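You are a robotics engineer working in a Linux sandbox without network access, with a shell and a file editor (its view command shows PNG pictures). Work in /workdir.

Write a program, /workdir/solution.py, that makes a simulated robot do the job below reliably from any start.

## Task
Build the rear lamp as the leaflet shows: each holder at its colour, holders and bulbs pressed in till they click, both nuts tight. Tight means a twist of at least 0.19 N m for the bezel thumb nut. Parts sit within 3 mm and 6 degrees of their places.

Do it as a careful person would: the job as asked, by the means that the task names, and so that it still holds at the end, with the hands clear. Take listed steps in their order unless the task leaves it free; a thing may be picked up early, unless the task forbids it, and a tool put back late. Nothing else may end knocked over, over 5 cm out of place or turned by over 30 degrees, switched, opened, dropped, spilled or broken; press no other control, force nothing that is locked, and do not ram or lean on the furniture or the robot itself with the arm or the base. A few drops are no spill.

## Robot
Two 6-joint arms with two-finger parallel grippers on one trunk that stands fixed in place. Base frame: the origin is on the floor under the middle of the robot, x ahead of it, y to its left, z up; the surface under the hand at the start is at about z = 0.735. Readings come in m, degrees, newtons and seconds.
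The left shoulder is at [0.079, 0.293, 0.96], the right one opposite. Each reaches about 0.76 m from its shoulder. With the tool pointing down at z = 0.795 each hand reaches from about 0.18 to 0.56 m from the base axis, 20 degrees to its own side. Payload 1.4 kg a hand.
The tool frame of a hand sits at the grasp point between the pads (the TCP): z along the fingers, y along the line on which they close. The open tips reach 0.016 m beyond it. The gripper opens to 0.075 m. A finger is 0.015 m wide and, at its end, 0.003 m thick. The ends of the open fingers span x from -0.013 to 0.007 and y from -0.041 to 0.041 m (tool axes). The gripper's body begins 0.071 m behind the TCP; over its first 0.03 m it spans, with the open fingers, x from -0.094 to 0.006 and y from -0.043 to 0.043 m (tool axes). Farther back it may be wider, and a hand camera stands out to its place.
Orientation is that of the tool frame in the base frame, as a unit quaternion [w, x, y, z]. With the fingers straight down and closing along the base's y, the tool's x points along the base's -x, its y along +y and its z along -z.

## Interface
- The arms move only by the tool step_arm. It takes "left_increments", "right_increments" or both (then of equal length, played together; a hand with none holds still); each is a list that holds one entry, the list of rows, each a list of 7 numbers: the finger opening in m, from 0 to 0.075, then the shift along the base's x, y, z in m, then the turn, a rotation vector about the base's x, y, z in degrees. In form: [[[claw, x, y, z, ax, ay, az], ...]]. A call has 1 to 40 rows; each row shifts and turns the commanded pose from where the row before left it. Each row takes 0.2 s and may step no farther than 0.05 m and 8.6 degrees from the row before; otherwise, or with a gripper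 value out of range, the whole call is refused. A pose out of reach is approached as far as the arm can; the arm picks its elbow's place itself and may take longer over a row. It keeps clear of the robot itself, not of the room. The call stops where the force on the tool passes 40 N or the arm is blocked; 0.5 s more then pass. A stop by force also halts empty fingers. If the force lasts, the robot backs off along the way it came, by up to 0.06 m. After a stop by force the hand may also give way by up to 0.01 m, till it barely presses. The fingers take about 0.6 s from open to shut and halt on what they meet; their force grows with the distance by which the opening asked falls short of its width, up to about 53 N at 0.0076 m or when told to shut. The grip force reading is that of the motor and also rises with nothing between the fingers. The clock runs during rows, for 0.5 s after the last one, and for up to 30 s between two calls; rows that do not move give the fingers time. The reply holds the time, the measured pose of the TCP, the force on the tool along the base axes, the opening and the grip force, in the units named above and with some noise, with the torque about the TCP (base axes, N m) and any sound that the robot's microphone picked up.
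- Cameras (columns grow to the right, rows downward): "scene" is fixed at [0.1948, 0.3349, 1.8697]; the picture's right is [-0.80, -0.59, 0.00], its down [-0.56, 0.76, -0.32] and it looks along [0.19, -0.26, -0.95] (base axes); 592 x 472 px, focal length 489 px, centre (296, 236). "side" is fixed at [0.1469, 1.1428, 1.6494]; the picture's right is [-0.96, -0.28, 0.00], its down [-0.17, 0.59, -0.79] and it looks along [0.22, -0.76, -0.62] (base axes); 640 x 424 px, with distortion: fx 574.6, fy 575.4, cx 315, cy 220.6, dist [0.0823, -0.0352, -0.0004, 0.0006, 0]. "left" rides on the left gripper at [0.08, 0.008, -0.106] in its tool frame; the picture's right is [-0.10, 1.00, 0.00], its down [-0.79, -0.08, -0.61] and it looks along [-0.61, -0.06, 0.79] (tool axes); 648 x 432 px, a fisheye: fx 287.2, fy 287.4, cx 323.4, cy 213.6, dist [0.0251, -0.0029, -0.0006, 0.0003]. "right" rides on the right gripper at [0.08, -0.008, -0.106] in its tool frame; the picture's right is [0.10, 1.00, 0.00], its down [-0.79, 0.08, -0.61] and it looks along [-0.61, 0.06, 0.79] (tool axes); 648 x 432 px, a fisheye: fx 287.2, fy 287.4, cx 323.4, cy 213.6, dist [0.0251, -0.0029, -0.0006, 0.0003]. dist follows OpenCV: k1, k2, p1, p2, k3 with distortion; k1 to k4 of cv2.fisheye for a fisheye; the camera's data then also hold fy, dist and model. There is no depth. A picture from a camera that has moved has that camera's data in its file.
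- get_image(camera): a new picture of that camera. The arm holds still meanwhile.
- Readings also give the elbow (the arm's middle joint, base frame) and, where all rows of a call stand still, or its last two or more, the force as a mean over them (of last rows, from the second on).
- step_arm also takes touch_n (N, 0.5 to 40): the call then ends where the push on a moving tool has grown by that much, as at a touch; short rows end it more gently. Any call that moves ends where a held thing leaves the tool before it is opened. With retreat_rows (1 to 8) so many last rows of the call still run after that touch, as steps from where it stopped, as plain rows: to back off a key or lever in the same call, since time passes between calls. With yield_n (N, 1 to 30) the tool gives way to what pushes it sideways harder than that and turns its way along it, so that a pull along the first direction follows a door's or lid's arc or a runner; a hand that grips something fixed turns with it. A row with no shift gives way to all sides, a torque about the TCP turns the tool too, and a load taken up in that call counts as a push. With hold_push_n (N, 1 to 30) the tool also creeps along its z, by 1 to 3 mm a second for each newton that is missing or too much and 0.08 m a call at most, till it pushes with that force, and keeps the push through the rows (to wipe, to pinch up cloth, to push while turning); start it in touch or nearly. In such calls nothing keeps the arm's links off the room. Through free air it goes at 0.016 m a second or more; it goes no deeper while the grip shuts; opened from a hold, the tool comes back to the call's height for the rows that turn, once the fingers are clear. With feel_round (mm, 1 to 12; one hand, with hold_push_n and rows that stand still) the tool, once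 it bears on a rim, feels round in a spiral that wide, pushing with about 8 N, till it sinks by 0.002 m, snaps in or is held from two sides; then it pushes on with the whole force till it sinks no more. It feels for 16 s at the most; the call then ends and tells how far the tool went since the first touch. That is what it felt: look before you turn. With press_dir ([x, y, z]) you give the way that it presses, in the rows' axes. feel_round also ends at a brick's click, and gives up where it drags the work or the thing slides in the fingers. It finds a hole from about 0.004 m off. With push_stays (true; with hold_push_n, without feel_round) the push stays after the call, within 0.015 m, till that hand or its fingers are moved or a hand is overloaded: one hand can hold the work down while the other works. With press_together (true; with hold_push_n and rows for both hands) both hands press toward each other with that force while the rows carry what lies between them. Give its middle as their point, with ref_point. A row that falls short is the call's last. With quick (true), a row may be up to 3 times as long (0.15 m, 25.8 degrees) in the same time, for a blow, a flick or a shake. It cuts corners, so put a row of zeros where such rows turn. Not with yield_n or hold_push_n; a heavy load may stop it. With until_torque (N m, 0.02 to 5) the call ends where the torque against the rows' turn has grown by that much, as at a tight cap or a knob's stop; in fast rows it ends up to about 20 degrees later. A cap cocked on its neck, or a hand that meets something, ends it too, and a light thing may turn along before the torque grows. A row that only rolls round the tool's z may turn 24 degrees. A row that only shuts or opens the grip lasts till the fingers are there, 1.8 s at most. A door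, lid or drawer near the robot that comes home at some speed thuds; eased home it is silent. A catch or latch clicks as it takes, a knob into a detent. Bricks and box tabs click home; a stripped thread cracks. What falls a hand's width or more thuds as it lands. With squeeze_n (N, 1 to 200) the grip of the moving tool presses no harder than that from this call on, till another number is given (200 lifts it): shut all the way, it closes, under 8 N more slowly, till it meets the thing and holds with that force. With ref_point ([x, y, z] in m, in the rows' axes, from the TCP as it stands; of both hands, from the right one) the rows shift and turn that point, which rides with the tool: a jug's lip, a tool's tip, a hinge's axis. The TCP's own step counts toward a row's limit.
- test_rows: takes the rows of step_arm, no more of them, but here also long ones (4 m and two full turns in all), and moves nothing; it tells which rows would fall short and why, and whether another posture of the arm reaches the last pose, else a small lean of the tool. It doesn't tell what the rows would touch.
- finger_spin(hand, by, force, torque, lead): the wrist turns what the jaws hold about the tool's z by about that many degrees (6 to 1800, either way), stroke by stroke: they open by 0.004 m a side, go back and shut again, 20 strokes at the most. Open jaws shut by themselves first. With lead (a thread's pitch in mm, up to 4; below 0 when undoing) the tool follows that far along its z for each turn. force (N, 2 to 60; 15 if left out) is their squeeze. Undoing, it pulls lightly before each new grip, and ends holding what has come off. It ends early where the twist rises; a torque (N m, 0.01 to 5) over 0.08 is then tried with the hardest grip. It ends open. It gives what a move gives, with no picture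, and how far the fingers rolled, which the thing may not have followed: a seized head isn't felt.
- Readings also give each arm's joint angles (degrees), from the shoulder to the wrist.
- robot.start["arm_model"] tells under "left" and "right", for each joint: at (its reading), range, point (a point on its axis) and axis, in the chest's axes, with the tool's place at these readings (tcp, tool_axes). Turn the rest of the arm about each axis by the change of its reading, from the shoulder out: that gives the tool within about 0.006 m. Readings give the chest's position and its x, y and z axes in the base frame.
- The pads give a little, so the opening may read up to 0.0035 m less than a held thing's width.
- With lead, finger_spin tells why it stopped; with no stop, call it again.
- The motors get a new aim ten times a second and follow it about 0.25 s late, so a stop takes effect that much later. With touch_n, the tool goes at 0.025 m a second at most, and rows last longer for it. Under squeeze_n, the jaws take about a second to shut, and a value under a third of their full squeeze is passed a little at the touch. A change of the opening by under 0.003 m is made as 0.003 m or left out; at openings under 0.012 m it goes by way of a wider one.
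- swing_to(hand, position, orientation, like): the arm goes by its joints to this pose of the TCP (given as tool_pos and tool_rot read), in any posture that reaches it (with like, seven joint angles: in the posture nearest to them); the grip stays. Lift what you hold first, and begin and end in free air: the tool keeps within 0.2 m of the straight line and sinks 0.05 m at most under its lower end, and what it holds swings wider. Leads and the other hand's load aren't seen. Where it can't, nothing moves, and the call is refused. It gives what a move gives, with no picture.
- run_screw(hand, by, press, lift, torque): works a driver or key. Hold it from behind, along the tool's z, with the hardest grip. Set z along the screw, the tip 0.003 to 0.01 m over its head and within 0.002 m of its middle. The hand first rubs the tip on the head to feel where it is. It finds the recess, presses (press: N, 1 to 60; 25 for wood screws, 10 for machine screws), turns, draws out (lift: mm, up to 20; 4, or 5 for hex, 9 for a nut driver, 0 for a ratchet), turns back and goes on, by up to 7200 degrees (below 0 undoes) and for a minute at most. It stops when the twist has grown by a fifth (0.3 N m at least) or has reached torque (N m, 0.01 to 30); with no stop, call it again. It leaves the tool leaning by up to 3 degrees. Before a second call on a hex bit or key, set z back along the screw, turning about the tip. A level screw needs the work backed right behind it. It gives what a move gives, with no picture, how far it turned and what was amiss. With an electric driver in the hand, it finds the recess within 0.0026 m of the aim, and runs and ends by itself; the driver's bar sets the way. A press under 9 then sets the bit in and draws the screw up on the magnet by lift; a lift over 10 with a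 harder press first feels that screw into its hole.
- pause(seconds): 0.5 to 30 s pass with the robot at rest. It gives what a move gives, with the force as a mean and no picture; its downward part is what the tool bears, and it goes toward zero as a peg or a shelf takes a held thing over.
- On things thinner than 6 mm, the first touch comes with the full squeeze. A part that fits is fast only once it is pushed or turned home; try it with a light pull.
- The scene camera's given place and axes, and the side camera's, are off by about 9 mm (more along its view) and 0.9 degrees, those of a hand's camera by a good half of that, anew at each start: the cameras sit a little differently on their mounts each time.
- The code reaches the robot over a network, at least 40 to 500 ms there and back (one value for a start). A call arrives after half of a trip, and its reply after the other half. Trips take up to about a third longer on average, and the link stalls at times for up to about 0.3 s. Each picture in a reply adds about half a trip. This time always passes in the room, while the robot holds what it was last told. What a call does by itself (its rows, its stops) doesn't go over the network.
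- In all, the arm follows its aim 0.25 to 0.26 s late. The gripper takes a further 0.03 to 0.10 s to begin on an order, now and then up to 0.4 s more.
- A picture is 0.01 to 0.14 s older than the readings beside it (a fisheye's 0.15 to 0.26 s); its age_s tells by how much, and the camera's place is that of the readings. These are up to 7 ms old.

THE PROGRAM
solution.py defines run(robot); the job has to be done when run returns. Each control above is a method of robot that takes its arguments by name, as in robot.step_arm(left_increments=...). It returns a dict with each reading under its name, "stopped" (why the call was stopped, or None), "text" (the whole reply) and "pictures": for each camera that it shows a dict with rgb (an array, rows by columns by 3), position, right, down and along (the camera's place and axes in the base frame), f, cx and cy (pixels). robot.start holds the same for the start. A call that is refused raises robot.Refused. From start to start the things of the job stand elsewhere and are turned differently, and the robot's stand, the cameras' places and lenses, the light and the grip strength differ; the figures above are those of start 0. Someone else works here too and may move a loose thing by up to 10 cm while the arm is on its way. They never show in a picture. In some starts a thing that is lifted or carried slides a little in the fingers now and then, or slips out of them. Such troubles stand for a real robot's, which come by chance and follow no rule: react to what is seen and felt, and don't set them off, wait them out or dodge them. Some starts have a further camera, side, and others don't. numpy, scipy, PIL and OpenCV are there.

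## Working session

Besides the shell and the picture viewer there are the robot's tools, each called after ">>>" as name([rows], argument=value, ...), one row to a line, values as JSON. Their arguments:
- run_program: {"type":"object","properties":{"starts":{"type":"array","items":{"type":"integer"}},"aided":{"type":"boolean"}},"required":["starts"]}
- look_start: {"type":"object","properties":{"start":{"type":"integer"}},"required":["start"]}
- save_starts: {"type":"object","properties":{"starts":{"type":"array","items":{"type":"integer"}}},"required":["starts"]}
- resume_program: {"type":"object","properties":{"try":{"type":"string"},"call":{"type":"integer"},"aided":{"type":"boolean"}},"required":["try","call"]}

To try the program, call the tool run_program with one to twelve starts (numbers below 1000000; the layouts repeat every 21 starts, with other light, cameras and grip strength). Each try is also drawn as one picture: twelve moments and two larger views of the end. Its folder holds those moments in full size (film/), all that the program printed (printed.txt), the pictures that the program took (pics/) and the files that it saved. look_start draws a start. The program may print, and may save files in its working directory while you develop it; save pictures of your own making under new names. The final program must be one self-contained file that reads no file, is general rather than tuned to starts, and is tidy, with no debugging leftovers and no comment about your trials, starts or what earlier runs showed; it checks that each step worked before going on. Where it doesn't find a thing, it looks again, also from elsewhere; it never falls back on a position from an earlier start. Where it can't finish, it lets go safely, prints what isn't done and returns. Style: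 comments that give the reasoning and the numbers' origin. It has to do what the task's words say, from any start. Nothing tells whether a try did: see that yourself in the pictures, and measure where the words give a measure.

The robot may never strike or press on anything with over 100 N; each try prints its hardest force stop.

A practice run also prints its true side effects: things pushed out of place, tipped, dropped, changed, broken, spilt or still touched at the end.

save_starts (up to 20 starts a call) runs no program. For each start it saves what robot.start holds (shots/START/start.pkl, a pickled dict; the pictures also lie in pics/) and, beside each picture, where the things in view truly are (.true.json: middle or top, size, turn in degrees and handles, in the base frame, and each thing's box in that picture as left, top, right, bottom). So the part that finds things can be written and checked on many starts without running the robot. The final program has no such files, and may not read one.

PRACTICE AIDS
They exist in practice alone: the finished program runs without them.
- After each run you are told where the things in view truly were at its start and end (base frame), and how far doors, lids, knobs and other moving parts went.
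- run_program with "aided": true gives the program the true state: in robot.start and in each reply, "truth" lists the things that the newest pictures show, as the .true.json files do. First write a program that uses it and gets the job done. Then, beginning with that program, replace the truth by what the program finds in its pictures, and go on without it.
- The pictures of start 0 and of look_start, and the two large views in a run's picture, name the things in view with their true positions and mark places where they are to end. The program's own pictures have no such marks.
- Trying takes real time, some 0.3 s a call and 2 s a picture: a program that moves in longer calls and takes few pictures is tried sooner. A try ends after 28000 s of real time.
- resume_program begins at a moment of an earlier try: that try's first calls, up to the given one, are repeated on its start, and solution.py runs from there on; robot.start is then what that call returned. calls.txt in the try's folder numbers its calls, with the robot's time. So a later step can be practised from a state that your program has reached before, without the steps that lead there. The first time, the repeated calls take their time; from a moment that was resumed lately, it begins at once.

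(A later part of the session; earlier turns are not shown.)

View /workdir/tmp/a.png

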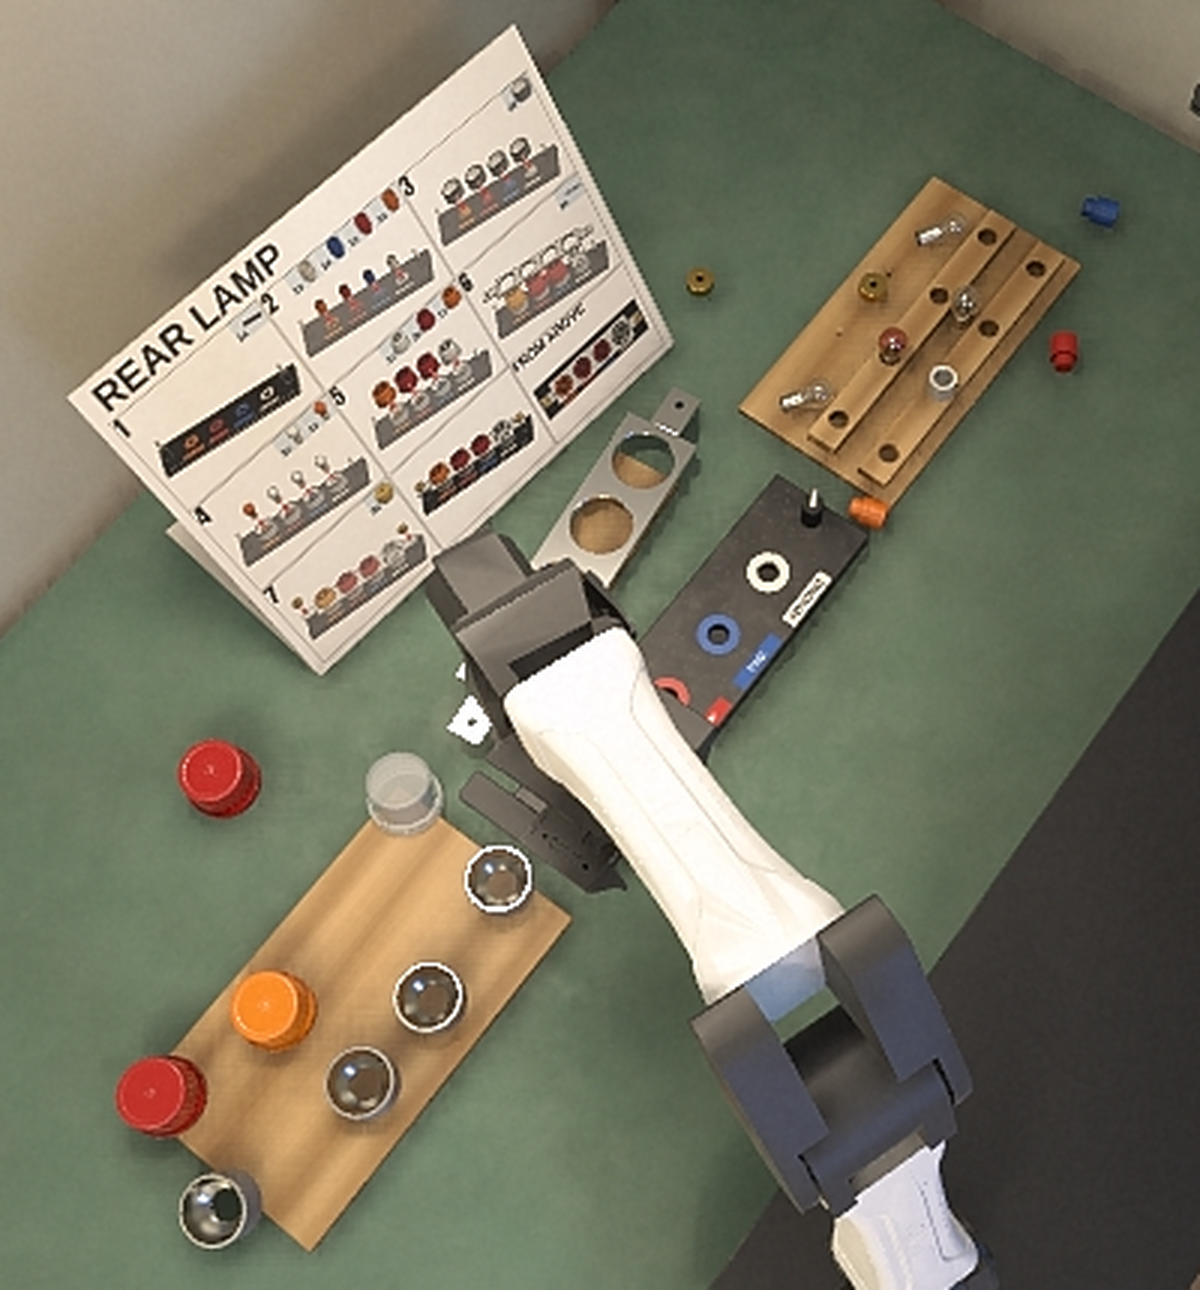

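View /workdir/tmp/b.png

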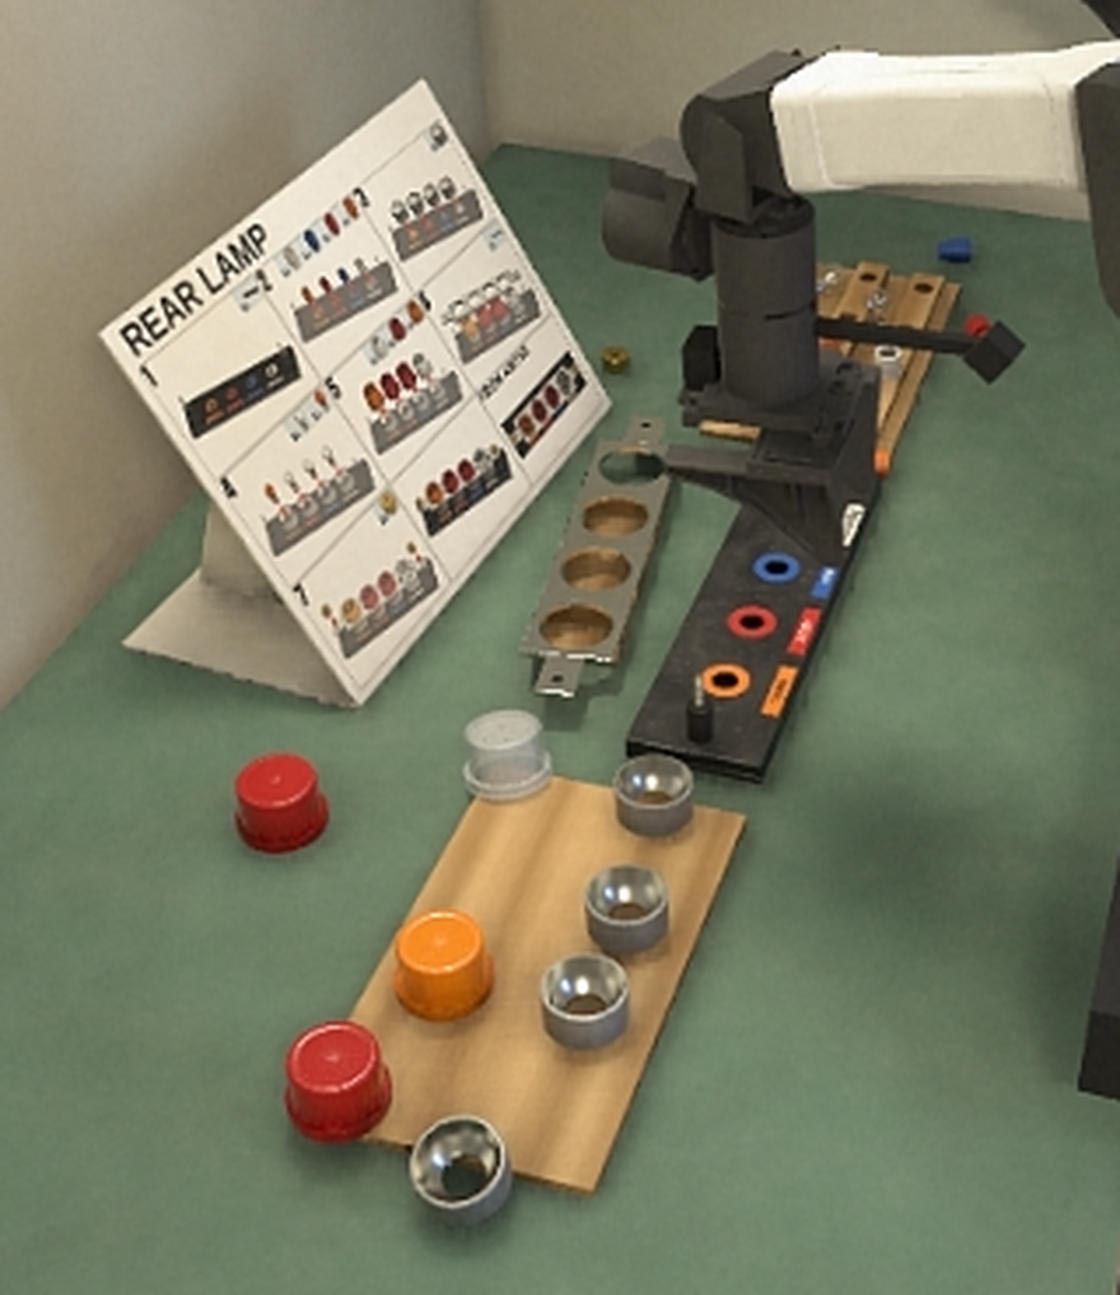

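```bash
cd /workdir; python3 -c "
from PIL import Image
import glob
for k in range(4):
    W=Image.new('RGB',(640*3,480*2))
    for i in range(6):
        s=k*6+i
        if s>19: break
        im=Image.open(f'shots/{s}/pics/000_scene.png'); print(s,im.size)
        W.paste(im,((i%3)*640,(i//3)*480))
    W.save(f'tmp/m{k}.png')
"; python3 - <<'E'
import json,glob
for s in range(20):
    seen={}
    for c in ['scene','side','left','right']:
        try: d=json.load(open(f'/workdir/shots/{s}/pics/000_{c}.true.json'))
        except: continue
        for t in d['things']:
            seen[(t['name'],tuple(t['centre']))]=t
    print('---',s,len(seen))
    for k,t in sorted(seen.items()):
        print('  ',t['name'],t['centre'],t['yaw'],t['tilt'],t['foot_top_z'], t['size'] if s<2 else '')
E
```

```text
0 (592, 472)
1 (592, 472)
2 (592, 472)
3 (592, 472)
4 (592, 472)
5 (592, 472)
6 (592, 472)
7 (592, 472)
8 (592, 472)
9 (592, 472)
10 (592, 472)
11 (592, 472)
12 (592, 472)
13 (592, 472)
14 (592, 472)
15 (592, 472)
16 (592, 472)
17 (592, 472)
18 (592, 472)
19 (592, 472)
--- 0 16
   amber flasher bulb [0.485, -0.312, 0.768] 0.0 0 [0.744, 0.791] [0.026, 0.024, 0.047]
   amber lens [0.534, 0.418, 0.763] -180.0 0 [0.744, 0.782] [0.058, 0.058, 0.038]
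   blue bulb holder [0.423, -0.556, 0.747] 107.0 90 [0.73, 0.763] [0.023, 0.023, 0.03]
   clear lens [0.566, 0.234, 0.76] -2.0 13 [0.732, 0.788] [0.058, 0.058, 0.038]
   clear signal bulb [0.459, -0.383, 0.768] 142.0 0 [0.744, 0.791] [0.026, 0.024, 0.047]
   clear signal bulb [0.522, -0.447, 0.754] -36.0 81 [0.739, 0.77] [0.026, 0.024, 0.047]
   lamp bezel [0.578, -0.002, 0.761] -83.0 0 [0.759, 0.764] [0.352, 0.066, 0.005]
   orange bulb holder [0.418, -0.185, 0.746] 106.0 90 [0.732, 0.76] [0.023, 0.023, 0.03]
   rear lamp housing [0.45, 0.015, 0.771] -90.0 0 [0.735, 0.807] [0.36, 0.096, 0.072]
   red bulb holder [0.369, -0.411, 0.747] 31.0 90 [0.73, 0.763] [0.023, 0.023, 0.03]
   red lens [0.557, 0.512, 0.763] 13.0 0 [0.744, 0.782] [0.058, 0.058, 0.038]
   red lens [0.691, 0.311, 0.754] -146.0 0 [0.735, 0.773] [0.058, 0.058, 0.038]
   reflector cup [0.446, 0.342, 0.757] -180.0 0 [0.744, 0.77] [0.051, 0.051, 0.026]
   reflector cup [0.446, 0.418, 0.757] -180.0 0 [0.744, 0.77] [0.051, 0.051, 0.026]
   reflector cup [0.461, 0.243, 0.757] 167.0 0 [0.744, 0.77] [0.051, 0.051, 0.026]
   reflector cup [0.471, 0.544, 0.754] 21.0 14 [0.733, 0.775] [0.051, 0.051, 0.026]
--- 1 16
   amber flasher bulb [0.535, -0.262, 0.768] 0.0 0 [0.744, 0.791] [0.026, 0.024, 0.047]
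   amber lens [0.584, 0.468, 0.763] -180.0 0 [0.744, 0.782] [0.058, 0.058, 0.038]
   blue bulb holder [0.431, -0.547, 0.747] 49.0 90 [0.733, 0.76] [0.023, 0.023, 0.03]
   clear lens [0.584, 0.392, 0.763] -180.0 0 [0.744, 0.782] [0.058, 0.058, 0.038]
   clear signal bulb [0.535, -0.414, 0.768] 0.0 0 [0.744, 0.791] [0.026, 0.024, 0.047]
   clear signal bulb [0.535, -0.338, 0.768] 0.0 0 [0.744, 0.791] [0.026, 0.024, 0.047]
   lamp bezel [0.637, 0.052, 0.761] -88.0 0 [0.759, 0.764] [0.352, 0.066, 0.005]
   orange bulb holder [0.514, -0.109, 0.746] 93.0 90 [0.732, 0.76] [0.023, 0.023, 0.03]
   rear lamp housing [0.481, 0.084, 0.771] -90.0 0 [0.735, 0.807] [0.36, 0.096, 0.072]
   red bulb holder [0.403, -0.297, 0.747] -23.0 90 [0.73, 0.763] [0.023, 0.023, 0.03]
   red lens [0.584, 0.316, 0.763] -180.0 0 [0.744, 0.782] [0.058, 0.058, 0.038]
   red lens [0.584, 0.544, 0.763] -180.0 0 [0.744, 0.782] [0.058, 0.058, 0.038]
   reflector cup [0.461, 0.342, 0.757] 176.0 0 [0.744, 0.77] [0.051, 0.051, 0.026]
   reflector cup [0.479, 0.443, 0.757] 172.0 0 [0.744, 0.77] [0.051, 0.051, 0.026]
   reflector cup [0.496, 0.544, 0.757] -180.0 0 [0.744, 0.77] [0.051, 0.051, 0.026]
   reflector cup [0.732, 0.328, 0.748] 159.0 0 [0.735, 0.761] [0.051, 0.051, 0.026]
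--- 2 16
   amber flasher bulb [0.485, -0.412, 0.768] 0.0 0 [0.744, 0.791] 
   amber lens [0.534, 0.299, 0.763] 180.0 0 [0.744, 0.782] 
   blue bulb holder [0.38, -0.512, 0.747] 101.0 90 [0.73, 0.763] 
   clear lens [0.511, 0.222, 0.763] 9.0 0 [0.744, 0.782] 
   clear signal bulb [0.511, -0.484, 0.754] 172.0 81 [0.739, 0.77] 
   clear signal bulb [0.522, -0.576, 0.754] -157.0 81 [0.739, 0.77] 
   lamp bezel [0.565, -0.089, 0.761] -92.0 0 [0.759, 0.764] 
   orange bulb holder [0.406, -0.339, 0.755] 42.0 90 [0.744, 0.767] 
   rear lamp housing [0.424, -0.096, 0.771] -101.0 0 [0.735, 0.807] 
   red bulb holder [0.433, -0.488, 0.76] 0.0 0 [0.745, 0.775] 
   red lens [0.572, 0.416, 0.759] -110.0 11 [0.734, 0.785] 
   red lens [0.672, 0.236, 0.754] -133.0 0 [0.735, 0.773] 
   reflector cup [0.401, 0.401, 0.756] -6.0 19 [0.733, 0.778] 
   reflector cup [0.445, 0.148, 0.757] 180.0 0 [0.744, 0.77] 
   reflector cup [0.446, 0.3, 0.757] 180.0 0 [0.744, 0.77] 
   reflector cup [0.524, 0.141, 0.757] 69.0 0 [0.744, 0.77] 
--- 3 16
   amber flasher bulb [0.535, -0.212, 0.768] 0.0 0 [0.744, 0.791] 
   amber lens [0.629, 0.518, 0.76] -79.0 13 [0.734, 0.786] 
   blue bulb holder [0.521, -0.442, 0.747] 120.0 90 [0.73, 0.763] 
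   clear lens [0.568, 0.44, 0.763] 179.0 0 [0.744, 0.782] 
   clear signal bulb [0.535, -0.288, 0.768] 0.0 0 [0.744, 0.791] 
   clear signal bulb [0.583, -0.411, 0.749] 130.0 101 [0.729, 0.769] 
   lamp bezel [0.633, 0.128, 0.761] -86.0 0 [0.759, 0.764] 
   orange bulb holder [0.414, -0.177, 0.747] -167.0 90 [0.734, 0.759] 
   rear lamp housing [0.5, 0.115, 0.771] -90.0 0 [0.735, 0.807] 
   red bulb holder [0.483, -0.288, 0.76] 0.0 0 [0.745, 0.775] 
   red lens [0.566, 0.364, 0.763] 179.0 0 [0.744, 0.782] 
   red lens [0.566, 0.606, 0.763] 70.0 0 [0.744, 0.782] 
   reflector cup [0.458, 0.642, 0.754] -144.0 16 [0.732, 0.777] 
   reflector cup [0.462, 0.341, 0.757] 76.0 0 [0.744, 0.77] 
   reflector cup [0.47, 0.523, 0.757] -54.0 0 [0.744, 0.77] 
   reflector cup [0.48, 0.442, 0.757] 179.0 0 [0.744, 0.77] 
--- 4 16
   amber flasher bulb [0.537, -0.262, 0.768] -1.0 0 [0.744, 0.791] 
   amber lens [0.584, 0.468, 0.763] 180.0 0 [0.744, 0.782] 
   blue bulb holder [0.381, -0.493, 0.747] -152.0 90 [0.731, 0.762] 
   clear lens [0.701, 0.382, 0.754] -50.0 0 [0.735, 0.773] 
   clear signal bulb [0.507, -0.359, 0.768] -32.0 0 [0.744, 0.791] 
   clear signal bulb [0.562, -0.41, 0.754] 179.0 81 [0.739, 0.77] 
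   lamp bezel [0.625, 0.056, 0.761] -87.0 0 [0.759, 0.764] 
   orange bulb holder [0.486, -0.184, 0.76] -1.0 0 [0.745, 0.775] 
   rear lamp housing [0.497, 0.083, 0.771] -92.0 0 [0.735, 0.807] 
   red bulb holder [0.433, -0.368, 0.747] -144.0 90 [0.73, 0.763] 
   red lens [0.599, 0.293, 0.763] 4.0 0 [0.744, 0.782] 
   red lens [0.613, 0.556, 0.763] 119.0 0 [0.744, 0.782] 
   reflector cup [0.439, 0.57, 0.754] -80.0 15 [0.734, 0.774] 
   reflector cup [0.484, 0.467, 0.757] 0.0 0 [0.744, 0.77] 
   reflector cup [0.496, 0.316, 0.757] -180.0 0 [0.744, 0.77] 
   reflector cup [0.496, 0.392, 0.757] 180.0 0 [0.744, 0.77] 
--- 5 16
   amber flasher bulb [0.485, -0.262, 0.768] 0.0 0 [0.744, 0.791] 
   amber lens [0.553, 0.472, 0.763] -89.0 0 [0.744, 0.782] 
   blue bulb holder [0.443, -0.477, 0.746] -114.0 90 [0.73, 0.762] 
   clear lens [0.433, 0.439, 0.763] 103.0 0 [0.744, 0.782] 
   clear signal bulb [0.485, -0.414, 0.768] 0.0 0 [0.744, 0.791] 
   clear signal bulb [0.485, -0.338, 0.768] 0.0 0 [0.744, 0.791] 
   lamp bezel [0.572, 0.056, 0.761] -90.0 0 [0.759, 0.764] 
   orange bulb holder [0.366, -0.249, 0.747] 33.0 90 [0.73, 0.763] 
   rear lamp housing [0.461, 0.051, 0.771] -86.0 0 [0.735, 0.807] 
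   red bulb holder [0.385, -0.389, 0.746] -173.0 90 [0.73, 0.762] 
   red lens [0.563, 0.288, 0.761] 7.0 15 [0.732, 0.79] 
   red lens [0.582, 0.577, 0.759] 179.0 11 [0.733, 0.786] 
   reflector cup [0.405, 0.523, 0.757] 2.0 0 [0.744, 0.77] 
   reflector cup [0.485, 0.561, 0.757] -127.0 0 [0.744, 0.77] 
   reflector cup [0.536, 0.379, 0.757] 28.0 0 [0.744, 0.77] 
   reflector cup [0.658, 0.356, 0.748] 17.0 0 [0.735, 0.761] 
--- 6 16
   amber flasher bulb [0.535, -0.262, 0.768] 0.0 0 [0.744, 0.791] 
   amber lens [0.584, 0.468, 0.763] -180.0 0 [0.744, 0.782] 
   blue bulb holder [0.436, -0.44, 0.746] 180.0 90 [0.732, 0.76] 
   clear lens [0.574, 0.331, 0.763] -13.0 0 [0.744, 0.782] 
   clear signal bulb [0.535, -0.338, 0.768] 0.0 0 [0.744, 0.791] 
   clear signal bulb [0.567, -0.401, 0.754] 34.0 81 [0.739, 0.77] 
   lamp bezel [0.61, 0.075, 0.761] -88.0 0 [0.759, 0.764] 
   orange bulb holder [0.483, -0.186, 0.76] 0.0 0 [0.745, 0.775] 
   rear lamp housing [0.497, 0.084, 0.771] -91.0 0 [0.735, 0.807] 
   red bulb holder [0.483, -0.338, 0.76] 0.0 0 [0.745, 0.775] 
   red lens [0.584, 0.544, 0.763] -180.0 0 [0.744, 0.782] 
   red lens [0.718, 0.422, 0.754] -110.0 0 [0.735, 0.773] 
   reflector cup [0.496, 0.316, 0.757] -180.0 0 [0.744, 0.77] 
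   reflector cup [0.496, 0.392, 0.757] -180.0 0 [0.744, 0.77] 
   reflector cup [0.496, 0.468, 0.757] -180.0 0 [0.744, 0.77] 
   reflector cup [0.496, 0.544, 0.757] -180.0 0 [0.744, 0.77] 
--- 7 16
   amber flasher bulb [0.485, -0.212, 0.768] 0.0 0 [0.744, 0.791] 
   amber lens [0.534, 0.518, 0.763] 180.0 0 [0.744, 0.782] 
   blue bulb holder [0.402, -0.428, 0.746] -87.0 90 [0.732, 0.76] 
   clear lens [0.631, 0.345, 0.754] -9.0 0 [0.735, 0.773] 
   clear signal bulb [0.485, -0.288, 0.768] 0.0 0 [0.744, 0.791] 
   clear signal bulb [0.525, -0.353, 0.754] -40.0 81 [0.739, 0.77] 
   lamp bezel [0.57, 0.115, 0.761] -90.0 0 [0.759, 0.764] 
   orange bulb holder [0.365, -0.165, 0.747] 151.0 90 [0.73, 0.763] 
   rear lamp housing [0.456, 0.132, 0.771] -92.0 0 [0.735, 0.807] 
   red bulb holder [0.393, -0.276, 0.749] -124.0 103 [0.732, 0.766] 
   red lens [0.534, 0.366, 0.763] 180.0 0 [0.744, 0.782] 
   red lens [0.566, 0.59, 0.763] -89.0 0 [0.744, 0.782] 
   reflector cup [0.393, 0.603, 0.755] 125.0 17 [0.732, 0.778] 
   reflector cup [0.446, 0.366, 0.757] 180.0 0 [0.744, 0.77] 
   reflector cup [0.446, 0.442, 0.757] 180.0 0 [0.744, 0.77] 
   reflector cup [0.446, 0.518, 0.757] 180.0 0 [0.744, 0.77] 
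--- 8 16
   amber flasher bulb [0.495, -0.365, 0.768] 4.0 0 [0.744, 0.791] 
   amber lens [0.594, 0.344, 0.76] 11.0 13 [0.734, 0.786] 
   blue bulb holder [0.395, -0.534, 0.747] -130.0 90 [0.734, 0.759] 
   clear lens [0.433, 0.289, 0.763] 97.0 0 [0.744, 0.782] 
   clear signal bulb [0.542, -0.524, 0.754] 37.0 81 [0.739, 0.77] 
   clear signal bulb [0.542, -0.46, 0.754] -124.0 81 [0.739, 0.77] 
   lamp bezel [0.596, -0.029, 0.761] -90.0 0 [0.759, 0.764] 
   orange bulb holder [0.437, -0.293, 0.76] 4.0 0 [0.745, 0.775] 
   rear lamp housing [0.445, -0.031, 0.771] 97.0 0 [0.735, 0.807] 
   red bulb holder [0.448, -0.445, 0.76] 4.0 0 [0.745, 0.775] 
   red lens [0.492, 0.495, 0.76] -4.0 13 [0.735, 0.785] 
   red lens [0.534, 0.216, 0.763] -180.0 0 [0.744, 0.782] 
   reflector cup [0.399, 0.488, 0.754] -85.0 14 [0.733, 0.775] 
   reflector cup [0.431, 0.399, 0.757] 157.0 0 [0.744, 0.77] 
   reflector cup [0.446, 0.216, 0.757] 180.0 0 [0.744, 0.77] 
   reflector cup [0.614, 0.24, 0.748] -173.0 0 [0.735, 0.761] 
--- 9 16
   amber flasher bulb [0.542, -0.248, 0.768] 3.0 0 [0.744, 0.791] 
   amber lens [0.599, 0.475, 0.763] -179.0 0 [0.744, 0.782] 
   blue bulb holder [0.515, -0.51, 0.747] 124.0 90 [0.731, 0.762] 
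   clear lens [0.624, 0.304, 0.763] -81.0 0 [0.744, 0.782] 
   clear signal bulb [0.546, -0.324, 0.768] 3.0 0 [0.744, 0.791] 
   clear signal bulb [0.577, -0.488, 0.745] 99.0 81 [0.725, 0.766] 
   lamp bezel [0.617, 0.064, 0.761] -89.0 0 [0.759, 0.764] 
   orange bulb holder [0.487, -0.175, 0.76] 3.0 0 [0.745, 0.775] 
   rear lamp housing [0.474, 0.066, 0.771] -86.0 0 [0.735, 0.807] 
   red bulb holder [0.494, -0.327, 0.76] 3.0 0 [0.745, 0.775] 
   red lens [0.628, 0.558, 0.763] -126.0 0 [0.744, 0.782] 
   red lens [0.75, 0.372, 0.754] -93.0 0 [0.735, 0.773] 
   reflector cup [0.479, 0.553, 0.757] -75.0 0 [0.744, 0.77] 
   reflector cup [0.511, 0.473, 0.757] -179.0 0 [0.744, 0.77] 
   reflector cup [0.513, 0.397, 0.757] -179.0 0 [0.744, 0.77] 
   reflector cup [0.514, 0.321, 0.757] -179.0 0 [0.744, 0.77] 
--- 10 16
   amber flasher bulb [0.535, -0.312, 0.768] 0.0 0 [0.744, 0.791] 
   amber lens [0.584, 0.418, 0.763] 180.0 0 [0.744, 0.782] 
   blue bulb holder [0.483, -0.464, 0.76] 0.0 0 [0.745, 0.775] 
   clear lens [0.584, 0.342, 0.763] -180.0 0 [0.744, 0.782] 
   clear signal bulb [0.535, -0.388, 0.768] 0.0 0 [0.744, 0.791] 
   clear signal bulb [0.575, -0.439, 0.754] -38.0 81 [0.739, 0.77] 
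   lamp bezel [0.636, 0.002, 0.761] -82.0 0 [0.759, 0.764] 
   orange bulb holder [0.397, -0.19, 0.747] 11.0 90 [0.73, 0.763] 
   rear lamp housing [0.506, 0.014, 0.771] -88.0 0 [0.735, 0.807] 
   red bulb holder [0.4, -0.396, 0.747] -36.0 90 [0.732, 0.761] 
   red lens [0.478, 0.35, 0.763] -47.0 0 [0.744, 0.782] 
   red lens [0.601, 0.516, 0.763] 135.0 0 [0.744, 0.782] 
   reflector cup [0.435, 0.492, 0.753] -110.0 13 [0.733, 0.774] 
   reflector cup [0.496, 0.266, 0.757] 180.0 0 [0.744, 0.77] 
   reflector cup [0.511, 0.471, 0.757] -95.0 0 [0.744, 0.77] 
   reflector cup [0.694, 0.254, 0.748] 134.0 0 [0.735, 0.761] 
--- 11 16
   amber flasher bulb [0.535, -0.262, 0.768] 0.0 0 [0.744, 0.791] 
   amber lens [0.601, 0.451, 0.763] -179.0 0 [0.744, 0.782] 
   blue bulb holder [0.463, -0.481, 0.747] 51.0 90 [0.733, 0.76] 
   clear lens [0.619, 0.317, 0.763] -6.0 0 [0.744, 0.782] 
   clear signal bulb [0.483, -0.338, 0.768] 134.0 0 [0.744, 0.791] 
   clear signal bulb [0.568, -0.481, 0.745] -77.0 81 [0.73, 0.761] 
   lamp bezel [0.62, 0.065, 0.761] -90.0 0 [0.759, 0.764] 
   orange bulb holder [0.435, -0.175, 0.746] -172.0 90 [0.732, 0.76] 
   rear lamp housing [0.509, 0.056, 0.771] -95.0 0 [0.735, 0.807] 
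   red bulb holder [0.423, -0.358, 0.746] -133.0 90 [0.732, 0.76] 
   red lens [0.606, 0.578, 0.76] -167.0 13 [0.734, 0.786] 
   red lens [0.74, 0.377, 0.754] 22.0 0 [0.735, 0.773] 
   reflector cup [0.46, 0.54, 0.755] 29.0 19 [0.732, 0.779] 
   reflector cup [0.497, 0.303, 0.757] -2.0 0 [0.744, 0.77] 
   reflector cup [0.513, 0.449, 0.757] -179.0 0 [0.744, 0.77] 
   reflector cup [0.514, 0.373, 0.757] -179.0 0 [0.744, 0.77] 
--- 12 16
   amber flasher bulb [0.535, -0.262, 0.768] 0.0 0 [0.744, 0.791] 
   amber lens [0.577, 0.445, 0.763] -113.0 0 [0.744, 0.782] 
   blue bulb holder [0.421, -0.419, 0.746] -157.0 90 [0.732, 0.76] 
   clear lens [0.707, 0.421, 0.754] 15.0 0 [0.735, 0.773] 
   clear signal bulb [0.511, -0.372, 0.768] 110.0 0 [0.744, 0.791] 
   clear signal bulb [0.578, -0.468, 0.749] 138.0 97 [0.729, 0.769] 
   lamp bezel [0.62, 0.052, 0.761] -90.0 0 [0.759, 0.764] 
   orange bulb holder [0.483, -0.186, 0.76] 0.0 0 [0.745, 0.775] 
   rear lamp housing [0.483, 0.057, 0.771] -87.0 0 [0.735, 0.807] 
   red bulb holder [0.434, -0.328, 0.746] -178.0 90 [0.732, 0.76] 
   red lens [0.623, 0.579, 0.759] 128.0 12 [0.734, 0.785] 
   red lens [0.649, 0.314, 0.759] 89.0 11 [0.735, 0.784] 
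   reflector cup [0.496, 0.392, 0.757] 180.0 0 [0.744, 0.77] 
   reflector cup [0.496, 0.468, 0.757] 180.0 0 [0.744, 0.77] 
   reflector cup [0.496, 0.544, 0.757] 180.0 0 [0.744, 0.77] 
   reflector cup [0.57, 0.329, 0.757] -98.0 0 [0.744, 0.77] 
--- 13 16
   amber flasher bulb [0.564, -0.292, 0.754] 157.0 81 [0.739, 0.77] 
   amber lens [0.584, 0.468, 0.763] -180.0 0 [0.744, 0.782] 
   blue bulb holder [0.386, -0.413, 0.747] -22.0 90 [0.73, 0.763] 
   clear lens [0.584, 0.392, 0.763] -180.0 0 [0.744, 0.782] 
   clear signal bulb [0.509, -0.462, 0.749] 19.0 100 [0.728, 0.77] 
   clear signal bulb [0.571, -0.371, 0.754] 2.0 81 [0.739, 0.77] 
   lamp bezel [0.631, 0.093, 0.761] -87.0 0 [0.759, 0.764] 
   orange bulb holder [0.468, -0.123, 0.746] 56.0 90 [0.732, 0.76] 
   rear lamp housing [0.511, 0.08, 0.771] -88.0 0 [0.735, 0.807] 
   red bulb holder [0.43, -0.304, 0.747] -128.0 90 [0.733, 0.76] 
   red lens [0.582, 0.598, 0.76] 1.0 12 [0.735, 0.784] 
   red lens [0.677, 0.423, 0.754] -106.0 0 [0.735, 0.773] 
   reflector cup [0.487, 0.586, 0.756] -88.0 20 [0.735, 0.777] 
   reflector cup [0.496, 0.316, 0.757] 180.0 0 [0.744, 0.77] 
   reflector cup [0.496, 0.392, 0.757] 180.0 0 [0.744, 0.77] 
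   reflector cup [0.504, 0.504, 0.757] -114.0 0 [0.744, 0.77] 
--- 14 16
   amber flasher bulb [0.528, -0.286, 0.754] -95.0 81 [0.739, 0.77] 
   amber lens [0.534, 0.468, 0.763] -180.0 0 [0.744, 0.782] 
   blue bulb holder [0.412, -0.483, 0.746] 176.0 90 [0.732, 0.76] 
   clear lens [0.693, 0.402, 0.754] 73.0 0 [0.735, 0.773] 
   clear signal bulb [0.485, -0.338, 0.768] 0.0 0 [0.744, 0.791] 
   clear signal bulb [0.553, -0.467, 0.749] 148.0 98 [0.734, 0.764] 
   lamp bezel [0.594, 0.049, 0.761] -88.0 0 [0.759, 0.764] 
   orange bulb holder [0.433, -0.186, 0.76] 0.0 0 [0.745, 0.775] 
   rear lamp housing [0.45, 0.065, 0.771] -90.0 0 [0.735, 0.807] 
   red bulb holder [0.433, -0.338, 0.76] 0.0 0 [0.745, 0.775] 
   red lens [0.579, 0.585, 0.759] -101.0 11 [0.733, 0.785] 
   red lens [0.597, 0.303, 0.759] -15.0 12 [0.734, 0.785] 
   reflector cup [0.41, 0.393, 0.757] 32.0 0 [0.744, 0.77] 
   reflector cup [0.412, 0.308, 0.757] -60.0 0 [0.744, 0.77] 
   reflector cup [0.446, 0.468, 0.757] -180.0 0 [0.744, 0.77] 
   reflector cup [0.457, 0.549, 0.757] 58.0 0 [0.744, 0.77] 
--- 15 16
   amber flasher bulb [0.516, -0.3, 0.754] -5.0 81 [0.739, 0.77] 
   amber lens [0.534, 0.418, 0.763] 180.0 0 [0.744, 0.782] 
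   blue bulb holder [0.433, -0.464, 0.76] 0.0 0 [0.745, 0.775] 
   clear lens [0.466, 0.244, 0.763] 102.0 0 [0.744, 0.782] 
   clear signal bulb [0.458, -0.423, 0.768] -172.0 0 [0.744, 0.791] 
   clear signal bulb [0.516, -0.473, 0.754] 151.0 81 [0.739, 0.77] 
   lamp bezel [0.594, -0.006, 0.761] -90.0 0 [0.759, 0.764] 
   orange bulb holder [0.43, -0.186, 0.749] 133.0 102 [0.732, 0.766] 
   rear lamp housing [0.45, 0.015, 0.771] -90.0 0 [0.735, 0.807] 
   red bulb holder [0.354, -0.439, 0.747] 38.0 90 [0.733, 0.76] 
   red lens [0.56, 0.496, 0.763] 170.0 0 [0.744, 0.782] 
   red lens [0.582, 0.246, 0.76] -91.0 13 [0.733, 0.787] 
   reflector cup [0.398, 0.527, 0.754] 78.0 16 [0.733, 0.776] 
   reflector cup [0.422, 0.339, 0.757] -150.0 0 [0.744, 0.77] 
   reflector cup [0.479, 0.526, 0.757] -83.0 0 [0.744, 0.77] 
   reflector cup [0.638, 0.358, 0.748] 41.0 0 [0.735, 0.761] 
--- 16 16
   amber flasher bulb [0.564, -0.344, 0.754] 167.0 81 [0.739, 0.77] 
   amber lens [0.584, 0.418, 0.763] -180.0 0 [0.744, 0.782] 
   blue bulb holder [0.442, -0.482, 0.749] 154.0 59 [0.728, 0.77] 
   clear lens [0.584, 0.342, 0.763] -180.0 0 [0.744, 0.782] 
   clear signal bulb [0.564, -0.407, 0.754] 23.0 81 [0.739, 0.77] 
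   clear signal bulb [0.568, -0.482, 0.754] 136.0 81 [0.739, 0.77] 
   lamp bezel [0.614, 0.001, 0.761] -93.0 0 [0.759, 0.764] 
   orange bulb holder [0.458, -0.208, 0.755] -20.0 90 [0.744, 0.767] 
   rear lamp housing [0.466, 0.013, 0.771] -94.0 0 [0.735, 0.807] 
   red bulb holder [0.437, -0.368, 0.747] 167.0 90 [0.731, 0.762] 
   red lens [0.567, 0.244, 0.763] 94.0 0 [0.744, 0.782] 
   red lens [0.606, 0.543, 0.76] 68.0 13 [0.734, 0.786] 
   reflector cup [0.455, 0.496, 0.757] -22.0 0 [0.744, 0.77] 
   reflector cup [0.496, 0.266, 0.757] -180.0 0 [0.744, 0.77] 
   reflector cup [0.496, 0.418, 0.757] 180.0 0 [0.744, 0.77] 
   reflector cup [0.681, 0.328, 0.748] 125.0 0 [0.735, 0.761] 
--- 17 16
   amber flasher bulb [0.574, -0.255, 0.754] -166.0 81 [0.739, 0.77] 
   amber lens [0.574, 0.455, 0.763] 22.0 0 [0.744, 0.782] 
   blue bulb holder [0.392, -0.418, 0.747] -37.0 90 [0.735, 0.758] 
   clear lens [0.725, 0.301, 0.754] 82.0 0 [0.735, 0.773] 
   clear signal bulb [0.504, -0.458, 0.75] -5.0 102 [0.733, 0.767] 
   clear signal bulb [0.535, -0.338, 0.768] 0.0 0 [0.744, 0.791] 
   lamp bezel [0.615, 0.054, 0.761] -89.0 0 [0.759, 0.764] 
   orange bulb holder [0.483, -0.186, 0.76] 0.0 0 [0.745, 0.775] 
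   rear lamp housing [0.47, 0.052, 0.771] -84.0 0 [0.735, 0.807] 
   red bulb holder [0.483, -0.338, 0.76] 0.0 0 [0.745, 0.775] 
   red lens [0.584, 0.544, 0.763] 180.0 0 [0.744, 0.782] 
   red lens [0.617, 0.34, 0.763] 12.0 0 [0.744, 0.782] 
   reflector cup [0.461, 0.293, 0.757] -40.0 0 [0.744, 0.77] 
   reflector cup [0.461, 0.402, 0.757] -90.0 0 [0.744, 0.77] 
   reflector cup [0.496, 0.468, 0.757] 180.0 0 [0.744, 0.77] 
   reflector cup [0.496, 0.544, 0.757] -180.0 0 [0.744, 0.77] 
--- 18 16
   amber flasher bulb [0.485, -0.212, 0.768] 0.0 0 [0.744, 0.791] 
   amber lens [0.529, 0.523, 0.763] -178.0 0 [0.744, 0.782] 
   blue bulb holder [0.389, -0.384, 0.747] -176.0 90 [0.734, 0.759] 
   clear lens [0.667, 0.431, 0.754] -19.0 0 [0.735, 0.773] 
   clear signal bulb [0.485, -0.364, 0.768] 0.0 0 [0.744, 0.791] 
   clear signal bulb [0.485, -0.288, 0.768] 0.0 0 [0.744, 0.791] 
   lamp bezel [0.584, 0.099, 0.761] -88.0 0 [0.759, 0.764] 
   orange bulb holder [0.439, -0.089, 0.749] 22.0 103 [0.732, 0.766] 
   rear lamp housing [0.465, 0.133, 0.771] -92.0 0 [0.735, 0.807] 
   red bulb holder [0.378, -0.322, 0.747] 138.0 90 [0.733, 0.76] 
   red lens [0.534, 0.371, 0.763] -178.0 0 [0.744, 0.782] 
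   red lens [0.549, 0.643, 0.76] -52.0 13 [0.732, 0.788] 
   reflector cup [0.412, 0.517, 0.757] -136.0 0 [0.744, 0.77] 
   reflector cup [0.421, 0.625, 0.757] 91.0 0 [0.744, 0.77] 
   reflector cup [0.443, 0.444, 0.757] -178.0 0 [0.744, 0.77] 
   reflector cup [0.446, 0.368, 0.757] -178.0 0 [0.744, 0.77] 
--- 19 16
   amber flasher bulb [0.517, -0.356, 0.754] 151.0 81 [0.739, 0.77] 
   amber lens [0.529, 0.369, 0.763] 179.0 0 [0.744, 0.782] 
   blue bulb holder [0.384, -0.575, 0.747] -115.0 90 [0.733, 0.76] 
   clear lens [0.646, 0.292, 0.754] -130.0 0 [0.735, 0.773] 
   clear signal bulb [0.485, -0.438, 0.768] 0.0 0 [0.744, 0.791] 
   clear signal bulb [0.559, -0.57, 0.745] 148.0 81 [0.726, 0.765] 
   lamp bezel [0.577, -0.022, 0.761] -84.0 0 [0.759, 0.764] 
   orange bulb holder [0.433, -0.286, 0.76] 0.0 0 [0.745, 0.775] 
   rear lamp housing [0.455, -0.037, 0.771] -92.0 0 [0.735, 0.807] 
   red bulb holder [0.375, -0.491, 0.747] -132.0 90 [0.732, 0.761] 
   red lens [0.511, 0.461, 0.763] 65.0 0 [0.744, 0.782] 
   red lens [0.521, 0.243, 0.763] -150.0 0 [0.744, 0.782] 
   reflector cup [0.409, 0.293, 0.757] -31.0 0 [0.744, 0.77] 
   reflector cup [0.417, 0.452, 0.757] 48.0 0 [0.744, 0.77] 
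   reflector cup [0.437, 0.219, 0.757] 179.0 0 [0.744, 0.77] 
   reflector cup [0.441, 0.371, 0.757] 179.0 0 [0.744, 0.77] 
```

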